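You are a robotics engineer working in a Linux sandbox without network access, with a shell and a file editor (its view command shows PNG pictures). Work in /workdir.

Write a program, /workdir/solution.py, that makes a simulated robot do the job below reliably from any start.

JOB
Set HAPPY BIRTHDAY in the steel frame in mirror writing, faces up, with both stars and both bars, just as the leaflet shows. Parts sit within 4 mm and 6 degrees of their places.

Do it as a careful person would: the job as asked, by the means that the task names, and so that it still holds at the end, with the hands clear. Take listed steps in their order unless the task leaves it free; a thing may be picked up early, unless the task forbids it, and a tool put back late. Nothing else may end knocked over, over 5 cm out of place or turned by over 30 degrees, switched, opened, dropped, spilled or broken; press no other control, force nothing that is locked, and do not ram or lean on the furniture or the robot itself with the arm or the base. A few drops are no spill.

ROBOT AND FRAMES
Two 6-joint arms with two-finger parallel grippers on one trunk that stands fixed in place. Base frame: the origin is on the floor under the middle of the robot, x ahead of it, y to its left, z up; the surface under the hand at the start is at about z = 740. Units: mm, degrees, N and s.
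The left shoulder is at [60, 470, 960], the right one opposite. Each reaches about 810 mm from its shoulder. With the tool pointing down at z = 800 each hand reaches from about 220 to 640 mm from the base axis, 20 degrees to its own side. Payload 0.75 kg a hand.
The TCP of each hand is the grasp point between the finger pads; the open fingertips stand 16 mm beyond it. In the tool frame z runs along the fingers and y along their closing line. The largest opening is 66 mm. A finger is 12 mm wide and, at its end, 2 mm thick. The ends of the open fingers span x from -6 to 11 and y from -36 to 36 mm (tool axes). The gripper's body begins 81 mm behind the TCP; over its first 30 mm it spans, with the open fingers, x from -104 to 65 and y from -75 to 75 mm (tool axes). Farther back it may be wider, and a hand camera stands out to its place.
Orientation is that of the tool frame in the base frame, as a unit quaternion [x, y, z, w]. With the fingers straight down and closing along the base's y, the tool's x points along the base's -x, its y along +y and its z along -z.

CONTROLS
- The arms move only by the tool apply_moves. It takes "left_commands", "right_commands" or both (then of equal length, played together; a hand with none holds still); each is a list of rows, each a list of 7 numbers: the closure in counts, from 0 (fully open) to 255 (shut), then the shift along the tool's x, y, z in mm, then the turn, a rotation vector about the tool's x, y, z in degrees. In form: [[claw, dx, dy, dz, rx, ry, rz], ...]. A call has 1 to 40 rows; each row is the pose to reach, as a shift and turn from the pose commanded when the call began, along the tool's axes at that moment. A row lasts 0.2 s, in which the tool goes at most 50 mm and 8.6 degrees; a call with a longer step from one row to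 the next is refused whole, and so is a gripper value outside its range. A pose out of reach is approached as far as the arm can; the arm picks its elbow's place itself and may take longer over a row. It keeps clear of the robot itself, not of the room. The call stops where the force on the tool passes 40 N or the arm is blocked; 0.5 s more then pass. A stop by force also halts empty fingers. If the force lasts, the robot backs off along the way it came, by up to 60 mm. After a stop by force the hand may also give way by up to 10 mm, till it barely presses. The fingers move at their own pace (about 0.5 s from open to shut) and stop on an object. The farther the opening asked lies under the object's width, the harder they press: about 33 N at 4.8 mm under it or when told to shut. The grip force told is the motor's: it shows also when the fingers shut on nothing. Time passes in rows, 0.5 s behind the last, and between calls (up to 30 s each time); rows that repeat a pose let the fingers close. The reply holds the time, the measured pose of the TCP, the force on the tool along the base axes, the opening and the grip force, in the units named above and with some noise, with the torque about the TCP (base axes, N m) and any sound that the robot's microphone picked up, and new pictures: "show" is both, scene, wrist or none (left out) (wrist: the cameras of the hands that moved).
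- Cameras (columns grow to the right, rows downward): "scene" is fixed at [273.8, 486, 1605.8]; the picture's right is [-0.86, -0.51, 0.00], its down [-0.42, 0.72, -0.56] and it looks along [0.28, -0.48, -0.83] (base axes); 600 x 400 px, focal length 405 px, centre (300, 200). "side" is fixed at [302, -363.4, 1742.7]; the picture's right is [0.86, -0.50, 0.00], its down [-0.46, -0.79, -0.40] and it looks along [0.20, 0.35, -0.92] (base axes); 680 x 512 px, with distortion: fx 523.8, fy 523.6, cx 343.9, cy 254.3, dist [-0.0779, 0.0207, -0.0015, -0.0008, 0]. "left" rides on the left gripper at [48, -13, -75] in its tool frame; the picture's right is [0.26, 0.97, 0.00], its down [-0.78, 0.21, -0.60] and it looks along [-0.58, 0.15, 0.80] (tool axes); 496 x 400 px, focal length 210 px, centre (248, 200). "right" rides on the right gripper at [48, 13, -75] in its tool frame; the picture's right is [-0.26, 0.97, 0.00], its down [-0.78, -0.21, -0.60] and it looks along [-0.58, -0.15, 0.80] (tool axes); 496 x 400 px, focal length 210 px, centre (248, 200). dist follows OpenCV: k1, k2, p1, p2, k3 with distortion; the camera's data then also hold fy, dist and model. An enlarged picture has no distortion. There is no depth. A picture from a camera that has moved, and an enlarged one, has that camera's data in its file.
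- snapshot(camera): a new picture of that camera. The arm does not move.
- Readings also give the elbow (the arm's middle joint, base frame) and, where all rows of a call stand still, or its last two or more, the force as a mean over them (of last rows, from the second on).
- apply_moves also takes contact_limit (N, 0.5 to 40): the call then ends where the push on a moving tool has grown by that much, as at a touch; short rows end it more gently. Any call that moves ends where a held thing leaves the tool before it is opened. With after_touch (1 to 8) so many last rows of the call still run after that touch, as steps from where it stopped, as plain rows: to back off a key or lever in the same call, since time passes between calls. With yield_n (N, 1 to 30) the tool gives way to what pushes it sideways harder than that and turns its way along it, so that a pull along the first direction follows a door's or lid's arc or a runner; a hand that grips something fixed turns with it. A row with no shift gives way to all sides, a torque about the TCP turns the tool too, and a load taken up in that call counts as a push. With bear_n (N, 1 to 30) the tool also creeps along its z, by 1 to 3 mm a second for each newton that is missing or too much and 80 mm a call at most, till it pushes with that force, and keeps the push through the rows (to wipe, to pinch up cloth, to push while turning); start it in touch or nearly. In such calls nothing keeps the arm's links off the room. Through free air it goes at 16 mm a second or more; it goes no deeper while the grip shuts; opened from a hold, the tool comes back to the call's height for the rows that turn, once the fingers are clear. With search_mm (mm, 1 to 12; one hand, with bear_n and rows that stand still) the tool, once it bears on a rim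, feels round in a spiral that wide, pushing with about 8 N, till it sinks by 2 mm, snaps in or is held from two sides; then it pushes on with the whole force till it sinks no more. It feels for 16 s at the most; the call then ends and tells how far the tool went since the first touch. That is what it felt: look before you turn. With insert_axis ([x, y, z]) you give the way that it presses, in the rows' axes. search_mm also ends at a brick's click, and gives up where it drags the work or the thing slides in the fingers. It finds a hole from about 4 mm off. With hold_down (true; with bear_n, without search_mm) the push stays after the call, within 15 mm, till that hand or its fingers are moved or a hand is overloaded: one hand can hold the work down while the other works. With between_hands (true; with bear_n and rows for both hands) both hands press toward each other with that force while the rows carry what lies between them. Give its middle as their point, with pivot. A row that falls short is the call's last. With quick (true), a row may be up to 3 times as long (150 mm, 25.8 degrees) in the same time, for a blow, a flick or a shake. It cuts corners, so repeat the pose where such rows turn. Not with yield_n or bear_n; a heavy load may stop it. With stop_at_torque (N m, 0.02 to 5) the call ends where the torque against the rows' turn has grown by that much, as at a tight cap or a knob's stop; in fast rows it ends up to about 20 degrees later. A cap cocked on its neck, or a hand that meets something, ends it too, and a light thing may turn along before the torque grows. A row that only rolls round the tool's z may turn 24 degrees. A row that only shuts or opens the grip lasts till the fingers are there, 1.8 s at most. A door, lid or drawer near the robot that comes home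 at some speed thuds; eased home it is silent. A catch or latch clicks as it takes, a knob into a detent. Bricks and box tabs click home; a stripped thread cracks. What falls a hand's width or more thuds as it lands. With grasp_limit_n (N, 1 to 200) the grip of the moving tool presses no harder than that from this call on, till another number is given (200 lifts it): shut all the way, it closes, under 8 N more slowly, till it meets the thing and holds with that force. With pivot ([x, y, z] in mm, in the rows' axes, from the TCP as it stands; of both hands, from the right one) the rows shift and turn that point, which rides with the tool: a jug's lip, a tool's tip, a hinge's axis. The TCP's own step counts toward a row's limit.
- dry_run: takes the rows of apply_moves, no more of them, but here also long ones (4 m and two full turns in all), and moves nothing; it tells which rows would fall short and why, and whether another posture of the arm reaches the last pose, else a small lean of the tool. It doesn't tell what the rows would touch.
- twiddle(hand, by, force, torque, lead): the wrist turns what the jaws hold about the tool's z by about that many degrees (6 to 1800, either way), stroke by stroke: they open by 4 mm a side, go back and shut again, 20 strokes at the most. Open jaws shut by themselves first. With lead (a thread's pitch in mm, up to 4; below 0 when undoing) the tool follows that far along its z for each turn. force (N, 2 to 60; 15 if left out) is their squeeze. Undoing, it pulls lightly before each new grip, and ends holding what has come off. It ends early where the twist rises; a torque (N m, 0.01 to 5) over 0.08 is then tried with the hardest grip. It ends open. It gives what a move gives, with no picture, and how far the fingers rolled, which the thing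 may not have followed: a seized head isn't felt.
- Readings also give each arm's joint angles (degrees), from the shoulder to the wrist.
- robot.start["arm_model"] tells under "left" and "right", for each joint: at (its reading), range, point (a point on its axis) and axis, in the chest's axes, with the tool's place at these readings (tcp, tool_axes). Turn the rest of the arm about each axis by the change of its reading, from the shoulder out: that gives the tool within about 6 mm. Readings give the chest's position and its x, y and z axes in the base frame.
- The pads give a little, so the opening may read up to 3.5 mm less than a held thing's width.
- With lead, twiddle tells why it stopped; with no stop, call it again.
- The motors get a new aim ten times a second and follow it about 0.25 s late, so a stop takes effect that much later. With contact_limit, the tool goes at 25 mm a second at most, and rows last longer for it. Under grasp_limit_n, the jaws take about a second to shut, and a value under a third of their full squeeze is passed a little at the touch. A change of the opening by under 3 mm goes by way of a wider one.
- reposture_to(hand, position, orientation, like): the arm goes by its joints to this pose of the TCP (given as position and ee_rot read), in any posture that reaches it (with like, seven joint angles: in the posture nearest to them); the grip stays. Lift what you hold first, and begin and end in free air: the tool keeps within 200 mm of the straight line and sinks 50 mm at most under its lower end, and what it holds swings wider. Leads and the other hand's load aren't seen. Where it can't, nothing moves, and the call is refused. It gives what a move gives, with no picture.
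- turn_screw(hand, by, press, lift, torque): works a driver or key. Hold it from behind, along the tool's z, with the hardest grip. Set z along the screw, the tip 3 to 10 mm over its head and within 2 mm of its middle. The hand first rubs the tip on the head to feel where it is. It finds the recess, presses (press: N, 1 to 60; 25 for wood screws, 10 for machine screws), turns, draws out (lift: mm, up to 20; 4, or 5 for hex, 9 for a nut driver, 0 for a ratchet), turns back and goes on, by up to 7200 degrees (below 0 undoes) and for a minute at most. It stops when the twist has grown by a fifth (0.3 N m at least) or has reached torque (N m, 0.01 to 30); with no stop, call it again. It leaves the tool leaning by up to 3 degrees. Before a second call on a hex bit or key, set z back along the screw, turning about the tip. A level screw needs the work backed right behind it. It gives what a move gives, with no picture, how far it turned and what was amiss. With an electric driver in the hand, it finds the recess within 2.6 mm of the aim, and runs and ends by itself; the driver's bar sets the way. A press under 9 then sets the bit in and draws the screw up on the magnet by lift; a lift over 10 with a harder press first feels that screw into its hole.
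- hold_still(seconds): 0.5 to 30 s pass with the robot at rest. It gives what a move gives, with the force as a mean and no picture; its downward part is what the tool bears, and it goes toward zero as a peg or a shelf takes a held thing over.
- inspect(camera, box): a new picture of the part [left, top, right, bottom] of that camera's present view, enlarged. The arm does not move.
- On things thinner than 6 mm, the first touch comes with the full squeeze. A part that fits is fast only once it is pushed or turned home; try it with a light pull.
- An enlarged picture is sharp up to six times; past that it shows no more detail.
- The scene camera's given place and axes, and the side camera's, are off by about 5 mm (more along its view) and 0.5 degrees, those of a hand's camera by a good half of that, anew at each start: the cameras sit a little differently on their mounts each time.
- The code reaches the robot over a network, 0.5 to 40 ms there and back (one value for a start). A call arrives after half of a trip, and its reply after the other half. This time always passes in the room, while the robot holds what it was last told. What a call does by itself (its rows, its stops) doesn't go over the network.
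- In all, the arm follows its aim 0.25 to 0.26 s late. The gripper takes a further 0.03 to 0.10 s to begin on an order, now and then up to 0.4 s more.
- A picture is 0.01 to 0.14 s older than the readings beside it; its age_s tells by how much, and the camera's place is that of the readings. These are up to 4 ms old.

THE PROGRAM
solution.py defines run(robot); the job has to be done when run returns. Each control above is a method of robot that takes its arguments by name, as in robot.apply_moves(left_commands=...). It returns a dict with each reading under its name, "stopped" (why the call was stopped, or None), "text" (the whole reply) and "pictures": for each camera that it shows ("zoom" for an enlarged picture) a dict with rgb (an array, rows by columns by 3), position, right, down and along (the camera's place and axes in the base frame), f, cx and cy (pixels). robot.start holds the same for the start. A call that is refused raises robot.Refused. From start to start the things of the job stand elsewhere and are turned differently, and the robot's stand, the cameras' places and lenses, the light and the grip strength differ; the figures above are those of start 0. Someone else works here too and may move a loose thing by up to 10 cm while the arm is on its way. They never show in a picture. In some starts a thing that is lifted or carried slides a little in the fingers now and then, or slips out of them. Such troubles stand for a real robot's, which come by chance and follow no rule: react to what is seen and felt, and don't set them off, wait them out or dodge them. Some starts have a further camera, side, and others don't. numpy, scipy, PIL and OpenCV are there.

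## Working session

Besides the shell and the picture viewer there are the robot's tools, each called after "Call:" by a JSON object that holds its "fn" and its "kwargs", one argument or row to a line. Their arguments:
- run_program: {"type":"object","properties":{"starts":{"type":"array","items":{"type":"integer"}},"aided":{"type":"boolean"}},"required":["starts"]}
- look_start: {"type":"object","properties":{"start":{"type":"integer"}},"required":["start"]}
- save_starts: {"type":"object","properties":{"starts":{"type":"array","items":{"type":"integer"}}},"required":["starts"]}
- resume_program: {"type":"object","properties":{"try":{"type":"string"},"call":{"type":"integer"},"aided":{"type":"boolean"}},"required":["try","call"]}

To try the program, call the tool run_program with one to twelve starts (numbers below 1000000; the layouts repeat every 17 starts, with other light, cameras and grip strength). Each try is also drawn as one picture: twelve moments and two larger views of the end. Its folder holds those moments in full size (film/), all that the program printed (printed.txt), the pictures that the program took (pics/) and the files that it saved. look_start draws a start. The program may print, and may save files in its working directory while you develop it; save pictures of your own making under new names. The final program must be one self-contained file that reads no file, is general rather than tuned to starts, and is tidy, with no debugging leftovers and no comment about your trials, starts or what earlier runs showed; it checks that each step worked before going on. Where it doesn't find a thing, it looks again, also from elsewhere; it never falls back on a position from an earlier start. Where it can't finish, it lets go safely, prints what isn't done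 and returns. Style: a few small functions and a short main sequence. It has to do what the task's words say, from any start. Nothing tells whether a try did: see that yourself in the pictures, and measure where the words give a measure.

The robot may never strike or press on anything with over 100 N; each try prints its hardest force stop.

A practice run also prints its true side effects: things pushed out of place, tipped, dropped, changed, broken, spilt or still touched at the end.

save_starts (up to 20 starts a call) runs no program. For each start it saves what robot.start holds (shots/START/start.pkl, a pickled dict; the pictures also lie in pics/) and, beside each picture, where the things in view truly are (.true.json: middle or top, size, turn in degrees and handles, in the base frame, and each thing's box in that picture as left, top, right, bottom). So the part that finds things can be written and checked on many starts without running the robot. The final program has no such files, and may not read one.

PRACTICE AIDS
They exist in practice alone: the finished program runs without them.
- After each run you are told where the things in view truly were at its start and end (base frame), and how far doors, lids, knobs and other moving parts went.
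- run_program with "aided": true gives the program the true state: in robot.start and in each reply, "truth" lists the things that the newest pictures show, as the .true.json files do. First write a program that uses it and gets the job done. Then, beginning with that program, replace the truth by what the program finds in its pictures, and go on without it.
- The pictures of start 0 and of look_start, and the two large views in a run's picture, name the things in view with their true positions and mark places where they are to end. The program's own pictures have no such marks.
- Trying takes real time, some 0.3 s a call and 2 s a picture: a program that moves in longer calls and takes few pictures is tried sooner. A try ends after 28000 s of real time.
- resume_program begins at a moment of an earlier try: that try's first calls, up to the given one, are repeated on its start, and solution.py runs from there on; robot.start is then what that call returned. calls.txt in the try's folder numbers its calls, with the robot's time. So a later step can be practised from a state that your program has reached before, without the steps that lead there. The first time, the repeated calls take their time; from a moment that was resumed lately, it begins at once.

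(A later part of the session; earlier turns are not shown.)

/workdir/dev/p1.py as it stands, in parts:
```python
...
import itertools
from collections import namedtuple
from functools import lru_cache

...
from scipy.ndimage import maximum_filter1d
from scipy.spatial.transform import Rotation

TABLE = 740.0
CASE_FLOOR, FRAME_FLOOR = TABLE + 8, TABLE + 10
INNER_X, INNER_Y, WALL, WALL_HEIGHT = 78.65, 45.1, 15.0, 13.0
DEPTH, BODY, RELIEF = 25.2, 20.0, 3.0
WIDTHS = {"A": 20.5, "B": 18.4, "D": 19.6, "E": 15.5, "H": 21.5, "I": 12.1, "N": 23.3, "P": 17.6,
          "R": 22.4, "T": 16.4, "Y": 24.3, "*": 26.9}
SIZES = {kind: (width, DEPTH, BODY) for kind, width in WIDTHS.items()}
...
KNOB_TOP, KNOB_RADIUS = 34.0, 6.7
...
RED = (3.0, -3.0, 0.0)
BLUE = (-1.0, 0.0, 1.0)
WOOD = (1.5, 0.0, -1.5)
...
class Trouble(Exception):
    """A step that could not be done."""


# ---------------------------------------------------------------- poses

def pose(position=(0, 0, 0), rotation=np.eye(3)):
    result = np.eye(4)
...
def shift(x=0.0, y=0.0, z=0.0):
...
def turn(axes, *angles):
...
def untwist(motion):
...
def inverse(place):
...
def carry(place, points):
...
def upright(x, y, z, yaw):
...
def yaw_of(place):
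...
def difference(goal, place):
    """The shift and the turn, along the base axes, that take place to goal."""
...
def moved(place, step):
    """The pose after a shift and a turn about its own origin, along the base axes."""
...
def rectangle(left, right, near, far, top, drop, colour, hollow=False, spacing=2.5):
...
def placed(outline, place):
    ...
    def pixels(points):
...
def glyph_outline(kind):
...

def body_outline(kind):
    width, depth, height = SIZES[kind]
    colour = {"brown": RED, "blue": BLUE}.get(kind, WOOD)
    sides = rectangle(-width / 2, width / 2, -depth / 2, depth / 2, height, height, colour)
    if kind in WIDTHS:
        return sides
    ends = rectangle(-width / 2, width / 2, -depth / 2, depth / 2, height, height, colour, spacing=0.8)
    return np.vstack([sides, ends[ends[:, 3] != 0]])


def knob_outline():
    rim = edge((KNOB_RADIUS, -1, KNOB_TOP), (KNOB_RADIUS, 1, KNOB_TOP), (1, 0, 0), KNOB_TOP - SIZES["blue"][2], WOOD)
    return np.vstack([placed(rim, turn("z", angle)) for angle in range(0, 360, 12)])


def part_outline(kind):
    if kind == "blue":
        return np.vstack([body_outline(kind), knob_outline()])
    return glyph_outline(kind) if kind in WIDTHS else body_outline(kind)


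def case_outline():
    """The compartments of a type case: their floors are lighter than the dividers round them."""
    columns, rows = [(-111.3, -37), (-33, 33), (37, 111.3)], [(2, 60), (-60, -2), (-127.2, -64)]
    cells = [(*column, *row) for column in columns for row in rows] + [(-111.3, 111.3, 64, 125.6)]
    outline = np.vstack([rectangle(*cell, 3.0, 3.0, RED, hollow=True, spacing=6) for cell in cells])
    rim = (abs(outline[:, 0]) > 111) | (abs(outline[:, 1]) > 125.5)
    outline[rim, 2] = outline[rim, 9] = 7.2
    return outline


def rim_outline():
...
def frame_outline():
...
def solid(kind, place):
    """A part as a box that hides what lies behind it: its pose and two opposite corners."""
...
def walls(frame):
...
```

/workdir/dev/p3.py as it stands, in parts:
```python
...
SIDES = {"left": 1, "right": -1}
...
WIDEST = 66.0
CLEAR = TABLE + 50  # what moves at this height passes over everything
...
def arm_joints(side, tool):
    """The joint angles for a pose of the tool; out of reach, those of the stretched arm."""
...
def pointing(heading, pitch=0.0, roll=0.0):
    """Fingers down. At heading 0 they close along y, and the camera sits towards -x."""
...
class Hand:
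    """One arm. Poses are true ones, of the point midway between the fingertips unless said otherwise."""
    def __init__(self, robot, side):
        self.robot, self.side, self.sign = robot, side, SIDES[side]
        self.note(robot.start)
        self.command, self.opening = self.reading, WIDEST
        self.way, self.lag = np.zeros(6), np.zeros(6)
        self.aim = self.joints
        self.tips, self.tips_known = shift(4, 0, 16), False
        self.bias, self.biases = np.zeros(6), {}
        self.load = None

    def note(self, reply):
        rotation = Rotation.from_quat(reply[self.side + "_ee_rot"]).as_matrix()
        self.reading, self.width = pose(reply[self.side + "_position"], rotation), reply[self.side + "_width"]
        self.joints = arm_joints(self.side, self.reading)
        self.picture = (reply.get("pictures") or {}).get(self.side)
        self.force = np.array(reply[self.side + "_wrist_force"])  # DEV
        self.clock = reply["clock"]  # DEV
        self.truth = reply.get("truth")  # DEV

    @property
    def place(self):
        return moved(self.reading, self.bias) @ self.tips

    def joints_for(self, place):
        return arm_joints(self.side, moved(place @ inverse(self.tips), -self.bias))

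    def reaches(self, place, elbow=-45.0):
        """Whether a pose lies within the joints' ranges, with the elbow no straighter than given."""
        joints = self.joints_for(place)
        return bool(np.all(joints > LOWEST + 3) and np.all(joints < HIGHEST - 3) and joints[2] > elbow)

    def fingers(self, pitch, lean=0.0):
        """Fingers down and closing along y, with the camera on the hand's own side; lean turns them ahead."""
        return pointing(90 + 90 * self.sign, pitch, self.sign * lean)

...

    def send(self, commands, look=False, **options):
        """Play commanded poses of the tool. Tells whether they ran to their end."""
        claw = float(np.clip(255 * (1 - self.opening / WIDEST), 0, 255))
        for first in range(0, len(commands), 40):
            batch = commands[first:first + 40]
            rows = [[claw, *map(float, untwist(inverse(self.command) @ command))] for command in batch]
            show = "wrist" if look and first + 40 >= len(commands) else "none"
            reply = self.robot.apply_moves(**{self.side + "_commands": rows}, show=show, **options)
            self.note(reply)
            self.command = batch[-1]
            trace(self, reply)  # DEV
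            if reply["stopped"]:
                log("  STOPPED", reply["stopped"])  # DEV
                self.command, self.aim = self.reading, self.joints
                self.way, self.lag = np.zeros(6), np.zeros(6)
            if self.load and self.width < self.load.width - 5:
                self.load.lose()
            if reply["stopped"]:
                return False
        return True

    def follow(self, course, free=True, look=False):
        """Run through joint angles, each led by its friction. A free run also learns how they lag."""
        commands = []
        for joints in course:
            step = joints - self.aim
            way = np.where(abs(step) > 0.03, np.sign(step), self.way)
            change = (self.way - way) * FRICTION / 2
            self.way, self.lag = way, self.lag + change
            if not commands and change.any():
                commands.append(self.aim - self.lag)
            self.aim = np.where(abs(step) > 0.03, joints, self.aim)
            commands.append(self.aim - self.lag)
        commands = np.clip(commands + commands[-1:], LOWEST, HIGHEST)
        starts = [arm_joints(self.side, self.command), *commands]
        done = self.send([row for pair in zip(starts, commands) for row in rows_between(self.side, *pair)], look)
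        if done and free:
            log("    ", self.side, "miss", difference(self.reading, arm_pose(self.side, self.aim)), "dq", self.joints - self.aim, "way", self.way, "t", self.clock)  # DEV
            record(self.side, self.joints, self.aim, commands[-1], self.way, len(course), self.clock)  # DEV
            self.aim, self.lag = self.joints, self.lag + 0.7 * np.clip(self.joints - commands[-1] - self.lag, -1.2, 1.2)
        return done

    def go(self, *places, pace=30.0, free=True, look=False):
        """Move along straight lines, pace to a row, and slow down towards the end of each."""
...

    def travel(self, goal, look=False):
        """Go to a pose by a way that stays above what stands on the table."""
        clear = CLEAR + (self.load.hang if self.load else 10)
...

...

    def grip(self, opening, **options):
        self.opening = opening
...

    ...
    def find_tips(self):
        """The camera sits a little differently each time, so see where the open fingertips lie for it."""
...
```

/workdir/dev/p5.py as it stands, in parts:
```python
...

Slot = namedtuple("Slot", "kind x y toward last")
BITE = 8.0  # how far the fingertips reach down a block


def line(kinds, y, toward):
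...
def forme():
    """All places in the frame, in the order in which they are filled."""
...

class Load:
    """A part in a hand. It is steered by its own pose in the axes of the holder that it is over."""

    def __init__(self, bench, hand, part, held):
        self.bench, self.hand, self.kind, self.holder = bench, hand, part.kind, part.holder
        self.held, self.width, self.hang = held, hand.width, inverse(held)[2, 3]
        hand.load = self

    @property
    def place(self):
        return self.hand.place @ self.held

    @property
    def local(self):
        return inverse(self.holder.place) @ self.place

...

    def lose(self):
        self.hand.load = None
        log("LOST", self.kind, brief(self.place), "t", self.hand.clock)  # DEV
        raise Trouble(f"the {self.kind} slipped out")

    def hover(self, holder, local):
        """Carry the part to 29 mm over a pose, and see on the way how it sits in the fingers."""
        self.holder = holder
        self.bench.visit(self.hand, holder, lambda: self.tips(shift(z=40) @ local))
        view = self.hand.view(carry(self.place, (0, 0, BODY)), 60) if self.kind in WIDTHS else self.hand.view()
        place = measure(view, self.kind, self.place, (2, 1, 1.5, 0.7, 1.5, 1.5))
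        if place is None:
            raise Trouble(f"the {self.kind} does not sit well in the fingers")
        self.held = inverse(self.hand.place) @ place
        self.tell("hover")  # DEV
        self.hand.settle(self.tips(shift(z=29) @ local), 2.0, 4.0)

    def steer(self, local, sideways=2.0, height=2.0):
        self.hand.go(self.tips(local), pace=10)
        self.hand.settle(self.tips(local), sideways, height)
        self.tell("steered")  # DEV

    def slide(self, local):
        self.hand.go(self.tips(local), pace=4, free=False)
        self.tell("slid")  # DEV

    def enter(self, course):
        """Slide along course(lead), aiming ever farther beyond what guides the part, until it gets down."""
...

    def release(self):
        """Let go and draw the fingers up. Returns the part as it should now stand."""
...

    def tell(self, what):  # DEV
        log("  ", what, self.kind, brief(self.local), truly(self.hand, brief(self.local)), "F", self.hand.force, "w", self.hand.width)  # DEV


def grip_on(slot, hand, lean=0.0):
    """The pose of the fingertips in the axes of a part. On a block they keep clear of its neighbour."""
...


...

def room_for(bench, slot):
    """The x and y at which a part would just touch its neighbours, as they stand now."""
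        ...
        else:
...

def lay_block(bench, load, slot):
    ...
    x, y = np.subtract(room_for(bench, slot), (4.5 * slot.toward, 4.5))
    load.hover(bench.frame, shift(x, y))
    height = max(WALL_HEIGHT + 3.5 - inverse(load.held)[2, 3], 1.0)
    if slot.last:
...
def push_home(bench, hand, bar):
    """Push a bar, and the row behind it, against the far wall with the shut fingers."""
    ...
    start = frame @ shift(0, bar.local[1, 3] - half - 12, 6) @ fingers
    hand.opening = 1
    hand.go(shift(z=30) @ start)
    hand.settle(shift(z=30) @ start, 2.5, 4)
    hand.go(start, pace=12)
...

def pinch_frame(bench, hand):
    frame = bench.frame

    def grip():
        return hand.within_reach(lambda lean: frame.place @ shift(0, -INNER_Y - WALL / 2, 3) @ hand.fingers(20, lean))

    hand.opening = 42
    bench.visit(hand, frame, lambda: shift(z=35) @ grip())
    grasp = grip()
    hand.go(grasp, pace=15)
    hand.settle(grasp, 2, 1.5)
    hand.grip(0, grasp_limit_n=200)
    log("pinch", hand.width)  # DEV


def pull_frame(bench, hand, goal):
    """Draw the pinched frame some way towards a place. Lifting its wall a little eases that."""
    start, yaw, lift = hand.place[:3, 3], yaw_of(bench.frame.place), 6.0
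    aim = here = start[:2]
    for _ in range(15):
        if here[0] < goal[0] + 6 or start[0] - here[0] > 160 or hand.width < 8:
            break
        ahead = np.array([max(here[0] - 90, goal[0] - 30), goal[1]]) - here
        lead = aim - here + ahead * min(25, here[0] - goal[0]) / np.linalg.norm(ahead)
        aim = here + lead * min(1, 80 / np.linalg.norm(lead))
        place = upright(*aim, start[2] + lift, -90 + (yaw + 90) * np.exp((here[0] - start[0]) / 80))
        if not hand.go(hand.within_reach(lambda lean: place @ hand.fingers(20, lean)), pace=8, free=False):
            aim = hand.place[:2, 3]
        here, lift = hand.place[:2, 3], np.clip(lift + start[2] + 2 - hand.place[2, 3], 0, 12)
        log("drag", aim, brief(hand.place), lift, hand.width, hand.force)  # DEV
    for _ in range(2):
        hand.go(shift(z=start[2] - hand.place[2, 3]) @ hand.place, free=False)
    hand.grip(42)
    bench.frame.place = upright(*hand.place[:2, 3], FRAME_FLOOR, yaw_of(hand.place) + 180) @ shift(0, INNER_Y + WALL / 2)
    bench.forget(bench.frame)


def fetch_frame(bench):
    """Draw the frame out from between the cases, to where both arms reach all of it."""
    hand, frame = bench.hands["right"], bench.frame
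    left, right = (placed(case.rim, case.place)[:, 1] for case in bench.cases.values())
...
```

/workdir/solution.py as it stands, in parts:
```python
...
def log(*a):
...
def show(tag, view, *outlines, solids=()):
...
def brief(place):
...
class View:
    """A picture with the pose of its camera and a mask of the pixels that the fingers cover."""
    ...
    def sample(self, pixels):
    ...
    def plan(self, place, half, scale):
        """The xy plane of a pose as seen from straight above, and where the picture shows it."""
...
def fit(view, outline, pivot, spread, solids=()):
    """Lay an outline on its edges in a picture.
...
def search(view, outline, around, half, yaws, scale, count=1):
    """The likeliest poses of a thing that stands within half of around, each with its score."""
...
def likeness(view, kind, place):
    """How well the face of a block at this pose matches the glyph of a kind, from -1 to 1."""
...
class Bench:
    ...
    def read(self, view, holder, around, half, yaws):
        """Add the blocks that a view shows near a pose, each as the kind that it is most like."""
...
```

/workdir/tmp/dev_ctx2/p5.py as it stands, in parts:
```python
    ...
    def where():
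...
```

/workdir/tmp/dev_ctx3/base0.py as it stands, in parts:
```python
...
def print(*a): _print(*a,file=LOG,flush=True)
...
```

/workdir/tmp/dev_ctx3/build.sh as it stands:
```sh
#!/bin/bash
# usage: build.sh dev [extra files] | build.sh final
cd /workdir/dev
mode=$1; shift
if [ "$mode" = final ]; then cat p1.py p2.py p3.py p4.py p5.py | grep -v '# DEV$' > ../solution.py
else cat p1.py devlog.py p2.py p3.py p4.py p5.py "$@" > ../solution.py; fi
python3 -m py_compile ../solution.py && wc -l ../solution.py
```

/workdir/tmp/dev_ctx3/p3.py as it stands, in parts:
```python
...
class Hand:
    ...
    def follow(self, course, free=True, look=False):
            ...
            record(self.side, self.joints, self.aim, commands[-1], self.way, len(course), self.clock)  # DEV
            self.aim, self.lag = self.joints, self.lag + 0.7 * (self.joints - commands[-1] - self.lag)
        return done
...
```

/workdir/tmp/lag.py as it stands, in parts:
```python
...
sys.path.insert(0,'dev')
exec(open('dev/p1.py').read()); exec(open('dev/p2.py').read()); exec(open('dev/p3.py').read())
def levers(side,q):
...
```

```bash
cd /workdir; python3 - <<'E'
def sub(f,a,b):
    s=open(f).read(); assert s.count(a)==1,(f,a,s.count(a)); open(f,'w').write(s.replace(a,b))
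def between(f,a,b,new):
    s=open(f).read(); i=s.index(a); j=s.index(b,i); open(f,'w').write(s[:i]+new+s[j:])
between('dev/p1.py','def body_outline(kind):','def knob_outline','''def body_outline(kind, spacing=2.5):
    width, depth, height = SIZES[kind]
    colour = {"brown": RED, "blue": BLUE}.get(kind, WOOD)
    return rectangle(-width / 2, width / 2, -depth / 2, depth / 2, height, height, colour, spacing=spacing)


def ends_outline(kind):
    outline = body_outline(kind, spacing=0.6)
    return outline[outline[:, 3] != 0]


def bar_outline(kind):
    return np.vstack([body_outline(kind), ends_outline(kind)])


''')
between('dev/p1.py','def part_outline(kind):','def case_outline','''def part_outline(kind):
    if kind == "blue":
        return np.vstack([bar_outline(kind), knob_outline()])
    return glyph_outline(kind) if kind in WIDTHS else bar_outline(kind)


''')
sub('dev/p1.py','''    """A step that could not be done."""
''','''    """A step that could not be done."""


class OutOfReach(Trouble):
    """A pose that the arm cannot take."""
''')
f='dev/p3.py'
between(f,'        self.command, self.opening = self.reading, WIDEST','        self.tips, self.tips_known','''        self.rest_at(self.reading)
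        self.opening = WIDEST
''')
sub(f,'''        self.joints = arm_joints(self.side, self.reading)
''','''        self.joints, self.posture = arm_joints(self.side, self.reading), reply[self.side + "_joint angles"]
''')
sub(f,'''    @property
    def place(self):
        return moved''','''    def rest_at(self, command):
        self.command, self.aim, self.adrift = command, self.joints, False
        self.way, self.lag = np.zeros(6), np.zeros(6)

    @property
    def place(self):
        return moved''')
between(f,'    def fingers(self','    def send(','''    def fingers(self, pitch):
        """Fingers down and closing along y, with the camera on the hand's own side."""
        return pointing(90 + 90 * self.sign, pitch)

    def within_reach(self, place, below=0.0):
        """The pose, leaning ahead round a point below it no more than the arm needs to come from above."""
        pivot = shift(*place[:3, 3] - (0, 0, below))
        for lean in range(0, 32, 2):
            leaning = pivot @ turn("y", -lean) @ inverse(pivot) @ place
            if all(self.reaches(shift(z=z) @ leaning, -40 - 0.6 * lean) for z in (0, 35)):
                return leaning
        raise OutOfReach(f"the {self.side} hand does not reach that far")

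    def overlook(self, place):
        """A pose from which the camera looks down on a place."""
        return self.within_reach(upright(*place[:3, 3], -90) @ shift(self.sign * 10, -20, 135) @ self.fingers(20), 220)

''')
sub(f,'''                self.command, self.aim = self.reading, self.joints
                self.way, self.lag = np.zeros(6), np.zeros(6)
''','''                self.rest_at(self.reading)
            elif "out of reach" in reply["text"]:
                self.adrift = True
''')
sub(f,'0.7 * np.clip(self.joints - commands[-1] - self.lag, -1.2, 1.2)','0.7 * (self.joints - commands[-1] - self.lag)')
between(f,'    def travel(self','    def grip(self','''    def anchor(self):
        """Command the present pose outright, as the rows cannot once the robot has cut one short."""
        log("ANCHOR", self.adrift, self.lag)  # DEV
        here = self.reading
        self.note(self.robot.reposture_to(hand=self.side, position=here[:3, 3].tolist(), like=list(self.posture),
                                          orientation=Rotation.from_matrix(here[:3, :3]).as_quat().tolist()))
        self.rest_at(here)

    def travel(self, goal, look=False):
        """Go to a pose by a way that stays above what stands on the table."""
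        clear = CLEAR + (self.load.hang if self.load else 10)
        start, height = self.place, max(min(self.place[2, 3], goal[2, 3]), clear)
        stops = [shift(z=height - place[2, 3]) @ place for place in (start, goal) if place[2, 3] < height - 4]
        if not self.go(*stops, goal, pace=35, look=look):
            raise Trouble(f"the {self.side} hand was stopped on its way")
        if self.adrift or abs(self.lag[:3]).max() > 3.5:
            self.anchor()
            self.go(goal, look=look)
        if np.linalg.norm(difference(goal, self.place)[:3]) > 15:
            self.go(goal, look=look)

    def park(self):
        self.travel(shift(400, 330 * self.sign, 880) @ pointing(90 * self.sign, 15))

    def settle(self, goal, sideways, height):
        """Work off what a move has left over, unless something is in the way. Returns what is left."""
        lag = self.lag
        for attempt in range(6):
            miss = difference(goal, self.place)
            if np.hypot(*miss[:2]) < sideways and abs(miss[2]) < height and np.linalg.norm(miss[3:]) < 1.2:
                break
            if attempt >= 2 and miss[2] < -4.5:
                self.lag = lag
                break
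            self.go(goal)
        log("   settled", attempt, difference(goal, self.place))  # DEV
        return np.linalg.norm(difference(goal, self.place)[:3])

''')
E
cat > dev/p4.py <<'E'
# ---------------------------------------------------------------- what lies on the table

NEAR, FAR, FINE = (2.5, 2.5, 1.2, 0.7, 0.7, 0.7), (8, 8, 5, 3, 3, 3), (1.2, 1.2, 0.8, 0.4, 0.4, 0.4)
FLAT, ANYHOW = (2.5, 2.5, 0, 0, 0, 3), (5, 5, 6, 4, 4, 3)


class Holder:
    """A type case or the frame. It is what a hand's pose is corrected against."""

    def __init__(self, name, outline, rim, around, yaws):
        self.name, self.outline, self.rim, self.around, self.yaws = name, outline, rim, around, yaws
        self.place = None

    def gap(self, place):
        """How far a pose lies outside the rim."""
        return np.max(abs((inverse(self.place) @ place)[:2, 3]) - self.rim[:, :2].max(axis=0))


class Part:
    """A block or a bar, with its pose in the axes of the holder that it lies in or near."""

    def __init__(self, kind, holder, place, spread=FLAT):
        self.kind, self.holder, self.spread, self.slot = kind, holder, spread, None
        self.place = place

    @property
    def place(self):
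        return self.holder.place @ self.local

    @place.setter
    def place(self, place):
        self.local = inverse(self.holder.place) @ place


def measure(view, kind, place, spread, solids=()):
    """The pose of a part that is expected near place, and the share of its outline that is seen there."""
    pivot = place @ shift(z=SIZES[kind][2])
    motion, share = fit(view, placed(part_outline(kind), place), pivot, spread, solids)
    log("  measure", kind, untwist(inverse(pivot) @ motion @ pivot), share, likeness(view, kind, motion @ place) if kind in WIDTHS else "")  # DEV
    if (0.5 < share < 0.75) or kind not in WIDTHS or spread[2] > 2: show(kind, view, placed(part_outline(kind), motion @ place), solids=solids)  # DEV
    return motion @ place, share


def confirmed(view, kind, place, spread, solids=()):
    """The measured pose of a part, or None if what is seen near place is not that part."""
    place, share = measure(view, kind, place, spread, solids)
    if kind in WIDTHS:
        return place if share > 0.75 and likeness(view, kind, place) > 0.8 else None
    ends = fit(view, placed(ends_outline(kind), place), place, (1, 0, 0, 0, 0, 0), solids)[1]
    log("     ends", ends)  # DEV
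    return place if share > 0.62 and ends > 0.4 else None


def blocks_in(view, kinds, around, half, yaws):
    """The kinds and poses of the blocks that a view shows near a pose, the clearest first."""
    seen = [(likeness(view, kind, place) + 0.3 * score, kind, place)
            for kind in kinds for place, score in search(view, glyph_outline(kind), around, half, yaws, 1.2, 3)
            if score > 0.45 and view.plan(place @ shift(z=BODY), 15, 1)[1].all()]
    return [(kind, place) for score, kind, place in sorted(seen, key=lambda item: -item[0]) if score > 1.02]


def bars_in(view, kinds, around, half, yaws, spread):
    for kind in kinds:
        outline = bar_outline(kind)
        for place, score in search(view, outline, around, half, yaws, 0.5, 2):
            middle = carry(place, np.linspace((-70, 0, SIZES[kind][2]), (70, 0, SIZES[kind][2]), 30))
            colour = np.median(view.sample(view.pixels(middle)[None]) @ outline[0, 10:])
            log("  bar", kind, brief(place), score, colour)  # DEV
            place = confirmed(view, kind, place, spread) if score > 0.3 and colour > 0.3 else None
            if place is not None:
                yield kind, place
                break


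class Bench:
    """The robot's two hands and what it knows of the things on the table."""

    def __init__(self, robot):
        self.robot, self.parts, self.lost, self.reviewed = robot, [], [], False
        self.hands = {side: Hand(robot, side) for side in SIDES}
        self.frame = Holder("frame", frame_outline(), frame_outline(), upright(450, 0, FRAME_FLOOR, -90), range(-88, 90, 4))
        self.cases = {side: Holder(side + " case", case_outline(), rim_outline(), upright(520, 270 * sign, CASE_FLOOR, -90),
                                   range(-45, 46, 3)) for side, sign in SIDES.items()}
        self.holders = self.frame, *self.cases.values()

    @property
    def set_parts(self):
        return [part for part in self.parts if part.slot]

    def hand_for(self, place):
        return self.hands["left" if place[1, 3] > 0 else "right"]

    def holder_at(self, place):
        return min(self.holders, key=lambda holder: holder.gap(place))

    def solids(self, but=None):
        boxes = [solid(part.kind, part.place) for part in self.parts if part is not but]
        boxes += [solid(hand.load.kind, hand.load.place) for hand in self.hands.values() if hand.load]
        return boxes + walls(self.frame.place)

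    def is_free(self, place, but=None):
        return all(np.linalg.norm(part.place[:2, 3] - place[:2, 3]) > 11 for part in self.parts if part is not but)

    def make_room(self, hand):
        for other in self.hands.values():
            if other is not hand and other.sign * other.place[1, 3] < 200:
                other.park()

    def overviews(self):
        """Views of the whole table, from ever other places."""
        fixed = [name for name in ("scene", "side") if name in self.robot.start["pictures"]]
        for x, y, z, heading in ((320, 430, 960, 25), (330, 200, 1020, 0), (400, 330, 1000, 60)):
            for hand in self.hands.values():
                if not hand.load:
                    hand.travel(shift(x, y * hand.sign, z) @ pointing(heading * hand.sign))
            yield [View(self.robot.snapshot(camera=name)["pictures"][name]) for name in fixed]
            yield [hand.view() for hand in self.hands.values()]

    def locate(self, holder, views=None):
        """Find a holder roughly."""
        for views in itertools.chain([views] if views else [], self.overviews()):
            found = [search(view, holder.rim, holder.around, 250, holder.yaws, 0.3)[0] for view in views]
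            place, score = max(found, key=lambda item: item[1])
            log("locate", holder.name, brief(place), score)  # DEV
            if score > 0.6:
                holder.place = place
                return
        raise Trouble(f"the {holder.name} was not found")

    def sight(self, hand, holder, spread):
        """The error of the hand's reading by which it would see the holder in place, and how well that fits."""
        marks = [placed(glyph_outline(part.kind)[::3], part.place) for part in self.set_parts
                 if hand.load and part.holder is holder and part.kind in WIDTHS]
        outline, before = np.vstack([placed(holder.outline, holder.place), *marks]), hand.bias
        for stage in (spread, FINE):
            motion, share = fit(hand.view(), outline, hand.place, stage, self.solids())
            hand.bias = difference(inverse(motion) @ moved(hand.reading, hand.bias), hand.reading)
        log("  align", hand.side, holder.name, hand.bias, share)  # DEV
        if share < 0.9 or hand.load: show(holder.name[:4], hand.view(), outline, solids=self.solids())  # DEV
        bias, hand.bias = hand.bias, before
        return share, bias

    def align(self, hand, holder):
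        """Correct the hand's pose by how it sees the holder. Tells whether the holder was there."""
        share, bias = self.sight(hand, holder, NEAR) if holder in hand.biases else (0, None)
        if share < 0.88:
            share, bias = max((share, bias), self.sight(hand, holder, FAR), key=lambda item: item[0])
        if share > 0.78:
            hand.bias = hand.biases[holder] = bias
        return share > 0.78

    def forget(self, holder):
        for hand in self.hands.values():
            hand.biases.pop(holder, None)

    def refind(self, hand, holder):
        """Take a holder's place from a view of all of it."""
        self.forget(holder)
        for _ in range(3):
            expected, yaws, tries = holder.place, range(-45, 46, 3), []
            hand.travel(hand.overlook(expected), look=True)
            if not hand.tips_known:
                hand.find_tips()
            for holder.place, _ in (*search(hand.view(), holder.outline, expected, 130, yaws, 0.3, 2),
                                    *search(hand.view(), holder.rim, expected, 130, yaws, 0.15, 2), (expected, 0)):
                tries.append((*self.sight(hand, holder, FAR), holder.place))
                if tries[-1][0] > 0.93:
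                    break
            share, bias, place = max(tries, key=lambda item: item[0])
            if share > 0.78:
                seen = inverse(moved(hand.reading, bias)) @ place
                hand.bias = hand.biases[holder] = np.where([1, 1, 0, 0, 0, 1], hand.bias, bias)
                seen = moved(hand.reading, hand.bias) @ seen
                holder.place = upright(*seen[:2, 3], expected[2, 3], yaw_of(seen))
                log("refound", holder.name, brief(holder.place))  # DEV
                return
            holder.place = expected
            self.locate(holder)
        raise Trouble(f"the {hand.side} hand does not see the {holder.name}")

    def visit(self, hand, holder, aim):
        """Take the hand to the pose aim() by a holder and align it there, wherever the holder has got to."""
        self.make_room(hand)
        for attempt in range(3):
            if attempt or not any(holder in each.biases for each in self.hands.values()):
                self.refind(hand, holder)
            hand.bias = hand.biases.get(holder, hand.bias)
            hand.travel(aim(), look=True)
            if hand.load:
                hand.load.look()
            if self.align(hand, holder) or holder.gap(hand.place) > 25:
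                return
        raise Trouble(f"the {hand.side} hand does not see the {holder.name}")

    def add(self, found, spread=FLAT):
        """Take in the parts that are new. Tells whether there were any."""
        count = len(self.parts)
        for kind, place in found:
            if self.is_free(place):
                self.parts.append(Part(kind, self.holder_at(place), place, spread))
                log("  read", kind, brief(self.parts[-1].local))  # DEV
        return len(self.parts) > count

    def take_stock(self, hand):
        case = self.cases[hand.side]
        for y in (-60, 0, 70):
            self.visit(hand, case, lambda: hand.overlook(case.place @ shift(0, y)))
            middle = case.place @ shift(0, y)
            self.add(blocks_in(hand.view(middle[:3, 3], 270), WIDTHS, middle, 100, (-8, 0, 8)))
        self.add(bars_in(hand.view(), ("brown", "blue"), case.place @ shift(0, 90), 40, range(-12, 13, 3), FLAT))

    def lose(self, part):
        log("MISSING", part.kind, brief(part.place))  # DEV
        self.parts.remove(part)
        self.lost.append((part.kind, part.place))

    def seek(self, kind, last):
        """Look for a part round where it was last, then all over the table."""
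        ring = last[:2, 3] + [(0, 0), (70, 0), (0, 70), (0, -70), (-70, 0)]
        grid = itertools.product((290, 410, 530, 640), range(-450, 451, 130))
        for x, y in (*ring, *sorted(grid, key=lambda spot: np.linalg.norm(spot - last[:2, 3]))):
            around = upright(max(x, 280), max(y, -450), TABLE, yaw_of(last))
            hand, holder = self.hand_for(around), self.holder_at(around)
            around[2, 3], hand.opening = holder.place[2, 3] if holder.gap(around) < 0 else TABLE, WIDEST
            try:
                self.visit(hand, holder, lambda: hand.overlook(around))
            except OutOfReach:
                continue
            view = hand.view(around[:3, 3], 270) if kind in WIDTHS else hand.view()
            show("seek", view)  # DEV
            for yaws in (range(-36, 37, 6), range(42, 320, 6)) if kind in WIDTHS else (range(-90, 90, 3),):
                found = (blocks_in(view, [kind], around, 110, yaws) if kind in WIDTHS
                         else bars_in(view, [kind], around, 110, yaws, ANYHOW))
                if self.add(found, ANYHOW):
                    return
        raise Trouble(f"the {kind} was not found")

    def recheck(self, view, part):
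        """Take a part's pose anew from a view. Tells whether it is still at or near its place."""
        def guesses():
            yield part.place
            outline, half = (glyph_outline(part.kind), 20) if part.kind in WIDTHS else (bar_outline(part.kind), 35)
            for place, _ in search(view, outline, part.place, half, range(-24, 25, 3), 1.2, 2):
                yield place

        for guess in guesses():
            place = confirmed(view, part.kind, guess, part.spread, self.solids(but=part))
            if place is not None and self.is_free(place, but=part):
                part.place = place
                return True
        return False

    def review(self, hand):
        """Look down on the frame and take the poses of the parts that are set."""
        hand.opening, unseen = WIDEST, self.set_parts
        for x, y, z in ((10, 0, 85), (-20, 20, 100), (50, -20, 95), (0, -30, 120)):
            self.visit(hand, self.frame, lambda: hand.within_reach(
                self.frame.place @ shift(-hand.sign * x, y, z) @ hand.fingers(18), 150))
            view = hand.view(carry(self.frame.place, (0, 0, BODY)), 260) if unseen else None
            unseen = [part for part in unseen if not self.recheck(view, part)]
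            if view: show("review", view, *[placed(part_outline(part.kind), part.place) for part in self.set_parts])  # DEV
            if not unseen:
                break
        log("REVIEW", " ".join(f"{p.kind}({p.local[0, 3] - p.slot.x:.1f} {p.local[1, 3] - p.slot.y:.1f} {yaw_of(p.local):.0f})" for p in self.set_parts), "unseen", [p.kind for p in unseen], "t", hand.clock)  # DEV
        for part in unseen:
            self.lose(part)
        self.reviewed = True


E
python3 - <<'E'
def sub(f,a,b):
    s=open(f).read(); assert s.count(a)==1,(f,a,s.count(a)); open(f,'w').write(s.replace(a,b))
def between(f,a,b,new):
    s=open(f).read(); i=s.index(a); j=s.index(b,i) if b else len(s); open(f,'w').write(s[:i]+new+s[j:])
f='/workdir/dev/p5.py'
sub('/workdir/dev/p1.py','from scipy.spatial.transform','from scipy.spatial.distance import cdist\nfrom scipy.spatial.transform')
sub(f,'BITE = 8.0  # how far the fingertips reach down a block\n','')
between(f,'    def __init__(self, bench, hand, part, held):','    @property\n    def place','''    def __init__(self, bench, hand, part, held):
        self.bench, self.hand, self.kind, self.holder = bench, hand, part.kind, part.holder
        self.held, self.width, self.seen, self.last_seen = held, hand.width, False, part.place
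        bench.parts.remove(part)
        hand.load = self

    @property
    def hang(self):
        """How far the part's underside lies below the fingertips."""
        return inverse(self.held)[2, 3]

''')
between(f,'    def lose(self):','    def steer(self','''    def lose(self):
        self.hand.load = None
        log("LOST", self.kind, brief(self.place), "t", self.hand.clock)  # DEV
        self.bench.lost.append((self.kind, moved(self.place, difference(self.last_seen, self.place) / 2)))
        raise Trouble(f"the {self.kind} slipped out")

    def look(self):
        """See how the part sits in the fingers."""
        view = self.hand.view(carry(self.place, (0, 0, BODY)), 70) if self.kind in WIDTHS else self.hand.view()
        place, share = measure(view, self.kind, self.place, (2, 1.5, 1.5, 1, 1.5, 1.5))
        if share < 0.9:
            place, share = max((place, share), measure(view, self.kind, self.place, (4, 4, 5, 5, 5, 3)),
                               key=lambda item: item[1])
        self.seen = share > 0.75
        if self.seen:
            self.held, self.last_seen = inverse(self.hand.place) @ place, place

    def hover(self, holder, local, lookout=shift(z=40)):
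        """Carry the part to 29 mm over a pose, by way of a place from which the camera sees the holder."""
        self.holder = holder
        self.bench.visit(self.hand, holder, lambda: self.tips(lookout @ local))
        self.tell("hover")  # DEV
        if holder is self.bench.frame and not self.seen:
            raise Trouble(f"the {self.kind} does not sit well in the fingers")
        self.hand.settle(self.tips(shift(z=29) @ local), 2.0, 4.0)

''')
between(f,'    def release(self):','    def tell(self','''    def release(self, slot=None):
        """Let go and draw the fingers up."""
        hand, place = self.hand, self.place
        floor = FRAME_FLOOR if slot else TABLE
        part = Part(self.kind, self.holder, upright(*place[:2, 3], floor, yaw_of(place)), FLAT if slot else ANYHOW)
        part.slot, hand.load = slot, None
        self.bench.parts.append(part)
        hand.grip(self.width + (24 if self.kind == "blue" else 9))
        hand.go(shift(z=30) @ hand.place, pace=10)

''')
between(f,'def grip_on(','def room_for(','''def grips(hand, slot, bite):
    """Poses of the fingertips in the axes of a part, best first. On a block they keep clear of its neighbour."""
    if slot.kind == "blue":
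        return [shift(z=KNOB_TOP - 13) @ pointing(heading, pitch) for heading, pitch in ((90, -10), (-90, 10))]
    along = -hand.sign * 18 if slot.kind == "brown" else -slot.toward * 3
    return [shift(along, 0, SIZES[slot.kind][2] - bite) @ turn("z", half_turn) @ hand.fingers(pitch)
            for half_turn in (0, 180) for pitch in (15, 24, 32)]


def grasp_for(bench, hand, part, slot):
    """A grip that the arm can take both where the part lies and at its slot, and the pose for it here."""
    bite = 7.0 if part.kind == "brown" else 5.0 if bench.frame.gap(part.place) < 0 else 8.0
    for grip in grips(hand, slot, bite):
        if all(hand.reaches(bench.frame.place @ shift(slot.x, slot.y, z) @ grip) for z in (0, 40)):
            with suppress(OutOfReach):
                return grip, hand.within_reach(part.place @ grip)
    raise OutOfReach(f"the {part.kind} lies out of reach")


def pick(bench, hand, part, slot):
    hand.opening, hand.bias = SIZES[part.kind][1] + 17, hand.biases.get(part.holder, hand.bias)
    for _ in range(2):
        expected = part.place
        bench.visit(hand, part.holder, lambda: shift(z=35) @ grasp_for(bench, hand, part, slot)[1])
        closely = part.kind in WIDTHS and part.spread is ANYHOW
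        if not bench.recheck(hand.view(carry(part.place, (0, 0, BODY)), 90) if closely else hand.view(), part):
            bench.lose(part)
            raise Trouble(f"the {part.kind} is not where it was")
        if np.linalg.norm(difference(part.place, expected)) < 8:
            break
    grip, grasp = grasp_for(bench, hand, part, slot)
    log("grasp", part.kind, brief(grasp), hand.joints_for(grasp))  # DEV
    hand.go(grasp, pace=15)
    if hand.settle(grasp, 1.5, 1.2) > 3.5:
        raise Trouble(f"the fingers do not get down to the {part.kind}")
    tips, line = inverse(part.place) @ hand.place, grip[:3, 1]
    squared = moved(tips, np.r_[-line * (line @ tips[:3, 3]), np.degrees(np.cross(tips[:3, 1], line))])
    hand.grip(0, grasp_limit_n=200)
    log("gripped", part.kind, hand.width, difference(squared, grip), "t", hand.clock)  # DEV
    if abs(hand.width + 1 - (2 * KNOB_RADIUS if part.kind == "blue" else SIZES[part.kind][1])) > 2.5:
        hand.grip(SIZES[part.kind][1] + 17)
        raise Trouble(f"the fingers did not close on the {part.kind}")
    return Load(bench, hand, part, inverse(squared))


def set_aside(bench, load):
    """Stand a part on the table in front of a type case, clear of other things."""
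    others = np.vstack([placed(holder.rim, holder.place) for holder in bench.holders]
                       + [placed(body_outline(part.kind), part.place) for part in bench.parts])
    spots = [upright(x, y * load.hand.sign, TABLE, -90) for x in (370, 310) for y in (210, 270, 330, 390)]
    spot = max(spots, key=lambda spot: min(cdist(placed(body_outline(load.kind), spot)[:, :2], others[:, :2]).min(), 35))
    case = bench.cases[load.hand.side]
    load.hover(case, inverse(case.place) @ spot, shift(z=55))
    load.steer(inverse(case.place) @ spot @ shift(z=1))
    load.release()


''')
sub('/workdir/dev/p1.py','from functools','from contextlib import suppress\nfrom functools')
sub(f,'WALL_HEIGHT + 3.5 - inverse(load.held)[2, 3]','WALL_HEIGHT + 3.5 - load.hang')
sub(f,'''    load.hover(bench.frame, shift(x, y))
    load.steer(shift(x, y) @ level)''','''    load.hover(bench.frame, shift(x, y), shift(z=40) if slot.kind == "brown" else shift(0, 65, 55))
    load.steer(shift(x, y) @ level)''')
sub(f,'''    hand.opening = 1
    hand.go(shift(z=30) @ start)
''','''    hand.opening = 1
    hand.travel(shift(z=30) @ start)
''')
between(f,'def pinch_frame(',None,'''def pinch_frame(bench, hand):
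    """Shut the fingers on the frame's near wall. Returns the frame's pose as seen from them."""
    def grasp():
        return hand.within_reach(bench.frame.place @ shift(0, -INNER_Y - WALL / 2, 3) @ hand.fingers(20))

    hand.opening = 42
    bench.visit(hand, bench.frame, lambda: shift(z=35) @ grasp())
    hand.go(grasp(), pace=15)
    if hand.settle(grasp(), 2, 1.5) > 4:
        raise Trouble("the fingers do not get down to the frame")
    hand.grip(0, grasp_limit_n=200)
    log("pinch", hand.width)  # DEV
    if abs(hand.width - WALL) > 4:
        hand.grip(42)
        raise Trouble("the fingers did not close on the frame")


def pull_frame(bench, hand, lane):
    """Draw the pinched frame some way towards the robot. Lifting its wall a little eases that."""
    start, yaw, lift = hand.place[:3, 3], yaw_of(bench.frame.place), 6.0
    aim = here = start[:2]
    for _ in range(15):
        if aim[0] <= NEAREST_AIM or start[0] - here[0] > 160 or hand.width < 8:
            break
        ahead = np.array([max(here[0] - 90, NEAREST_AIM), lane]) - here
        lead = aim - here + ahead * 25 / np.linalg.norm(ahead)
        aim = np.maximum(here + lead * min(1, 80 / np.linalg.norm(lead)), (NEAREST_AIM, -np.inf))
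        place = upright(*aim, start[2] + lift, -90 + (yaw + 90) * np.exp((here[0] - start[0]) / 80))
        if not hand.go(hand.within_reach(place @ hand.fingers(20)), pace=8, free=False):
            aim = hand.place[:2, 3]
        here, lift = hand.place[:2, 3], np.clip(lift + start[2] + 2 - hand.place[2, 3], 0, 12)
        log("drag", aim, brief(hand.place), lift, hand.width, hand.force)  # DEV
    for _ in range(2):
        hand.go(shift(z=start[2] - hand.place[2, 3]) @ hand.place, free=False)
    hand.grip(42)
    wall = upright(*hand.place[:2, 3], FRAME_FLOOR, yaw_of(hand.place @ inverse(hand.fingers(20))))
    bench.frame.place = wall @ shift(0, INNER_Y + WALL / 2)
    bench.forget(bench.frame)


def draw_frame(bench):
    """Draw the frame out from between the cases, towards where both arms reach all of it."""
    hand = bench.hand_for(bench.frame.place)
    left, right = (placed(case.rim, case.place)[:, 1] for case in bench.cases.values())
    pinch_frame(bench, hand)
    pull_frame(bench, hand, np.clip(-15, right.max() + 115, left.min() - 115))
    bench.refind(hand, bench.frame)


# ---------------------------------------------------------------- the job

def survey(bench):
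    views = [View(picture) for name, picture in bench.robot.start["pictures"].items() if name not in SIDES]
    for holder in bench.holders:
        bench.locate(holder, views)
    for hand in bench.hands.values():
        bench.take_stock(hand)


def sits_well(part, locked):
    """Whether a part is in its place or, as long as no bar locks its row, near enough to be pushed there."""
    miss = abs(np.array([part.local[0, 3] - part.slot.x, part.local[1, 3] - part.slot.y, yaw_of(part.local)]))
    return bool(np.all(miss < ((3.5, 3.5, 5) if locked else (6, 10, 12))))


def parts_in_place(bench):
    """The parts that fill the first slots as they should."""
    parts, good = {part.slot: part for part in bench.set_parts}, []
    for slot in FORME:
        locked = any(other.kind not in WIDTHS and other.y <= slot.y for other in parts)
        if slot not in parts or not sits_well(parts[slot], locked):
            break
        good.append(parts[slot])
    return good


def fill(bench, slot, part):
    hand = bench.hand_for(part.place)
    if bench.frame not in hand.biases:
        bench.review(hand)
    bench.reviewed = False
    load = pick(bench, hand, part, slot)
    (lay_block if slot.kind in WIDTHS else lay_bar)(bench, load, slot)
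    load.release(slot)
    if slot.kind == "blue":
        expect_locked(bench)


def expect_locked(bench):
    for part in bench.set_parts:
        part.local[1, 3] = part.slot.y


def set_next(bench, hand, good):
    """Set the next part, or first put right or take out what lies wrong in the frame."""
    slot = FORME[len(good)]
    wrong = [part for part in bench.parts if part not in good and bench.frame.gap(part.place) < 10]
    last = wrong[-1] if wrong else None
    if last and last.kind == "brown" and last.slot and abs(last.local[0, 3]) < 3.5:
        bench.reviewed = False
        push_home(bench, hand, last)
        expect_locked(bench)
    elif last and (len(wrong) > 1 or last.kind != slot.kind):
        bench.reviewed = False
        own_slot = last.slot or next(each for each in FORME if each.kind == last.kind)
        set_aside(bench, pick(bench, bench.hand_for(last.place), last, own_slot))
    else:
        stock = wrong or [part for part in bench.parts if part.kind == slot.kind and not part.slot]
        if stock:
            fill(bench, slot, stock[0])
        else:
            bench.lost.append((slot.kind, bench.frame.around))


def advance(bench):
    """Take the step that the state of things calls for. Tells whether the job is done."""
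    loads = [hand.load for hand in bench.hands.values() if hand.load]
    nearest = min(bench.hands.values(), key=lambda hand: bench.frame.gap(hand.place))
    if loads:
        set_aside(bench, loads[0])
    elif bench.frame.place[0, 3] > FARTHEST_FRAME:
        draw_frame(bench)
    elif not bench.reviewed:
        bench.review(nearest)
    elif bench.lost:
        bench.seek(*bench.lost[0])
        del bench.lost[0]
    elif len(parts_in_place(bench)) < len(FORME):
        set_next(bench, nearest, parts_in_place(bench))
    else:
        return True
    return False


def work(bench):
    """Go on through troubles until the job is done or the same one keeps coming back."""
    troubles, surveyed = Counter(), False
    for _ in range(120):
        try:
            if not surveyed:
                survey(bench)
                surveyed = True
            if advance(bench):
                return
        except (Trouble, bench.robot.Refused) as trouble:
            log("TROUBLE", trouble)  # DEV
            troubles[str(trouble)] += 1
            if troubles[str(trouble)] > 4:
                raise Trouble(trouble) from trouble
    raise Trouble("the parts do not stay in their places")


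def clear_hands(bench):
    for hand in bench.hands.values():
        with suppress(Trouble, bench.robot.Refused):
            if hand.load:
                set_aside(bench, hand.load)
        with suppress(Trouble, bench.robot.Refused):
            hand.opening = WIDEST
            hand.park()


def run(robot):
    bench = Bench(robot)
    try:
        work(bench)
    except Trouble as trouble:
        missing = [slot.kind for slot in FORME[len(parts_in_place(bench)):]]
        print(f"Not done: {trouble}. Not in place: {' '.join(missing)}")
    clear_hands(bench)
    log("THE END")  # DEV
''')
sub(f,'''class Load:''','''FORME = forme()


class Load:''')
sub(f,'''Slot = namedtuple("Slot", "kind x y toward last")
''','''Slot = namedtuple("Slot", "kind x y toward last")
NEAREST_AIM = 236.0  # a hand that aims any nearer would meet the robot's body
FARTHEST_FRAME = 350.0
''')
sub(f,''' Returns the frame's pose as seen from them."""''','"""')
sub('/workdir/dev/p1.py','from collections import namedtuple','from collections import Counter, namedtuple')
E
cd /workdir; dev/build.sh dev; python3 -m pyflakes solution.py 2>/dev/null | head
```

```text
1353 ../solution.py
```

```bash
cd /workdir && ls . dev tmp runs | head -150 && cat dev/build.sh
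```

```text
.:
__pycache__
dev
pics
runs
shots
solution.py
start0
tmp

dev:
ba.py
base0.py
build.sh
devlog.py
p1.py
p2.py
p3.py
p4.py
p5.py
tools.py
vt.py
x1.py

runs:
002_start16
003_start16
004_start16
005_start16
006_start16
007_start16
008_start16
009_start16
009_start3
010_start0
010_start16
010_start4
010_start7
011_start0
011_start1
011_start16
011_start2
011_start4
011_start7
012_start0
012_start3
012_start4
012_start5
012_start7
013_start10
013_start11
013_start12
013_start13
013_start14
013_start15
013_start3
013_start6
013_start8
013_start9
014_start11
015_start6
016_start11
017_start11
017_start6

tmp:
a.png
a.py
bars.py
bars2.py
dev_ctx2
dev_ctx3
g1.png
g2.png
grid.py
l.sh
lag.py
lag2.py
lean.py
log.txt
m.py
m2.py
m3.py
m4.py
m5.py
mv.py
reach.py
sol_012.py
t1.py
t2.py
t3.py
t4.py
t5.py
t6.py
views.pkl
#!/bin/bash
# usage: build.sh dev [extra files] | build.sh final
cd /workdir/dev
mode=$1; shift
if [ "$mode" = final ]; then cat p1.py p2.py p3.py p4.py p5.py | grep -v '# DEV$' > ../solution.py
else cat p1.py devlog.py p2.py p3.py p4.py p5.py "$@" > ../solution.py; fi
python3 -m py_compile ../solution.py && wc -l ../solution.py
```

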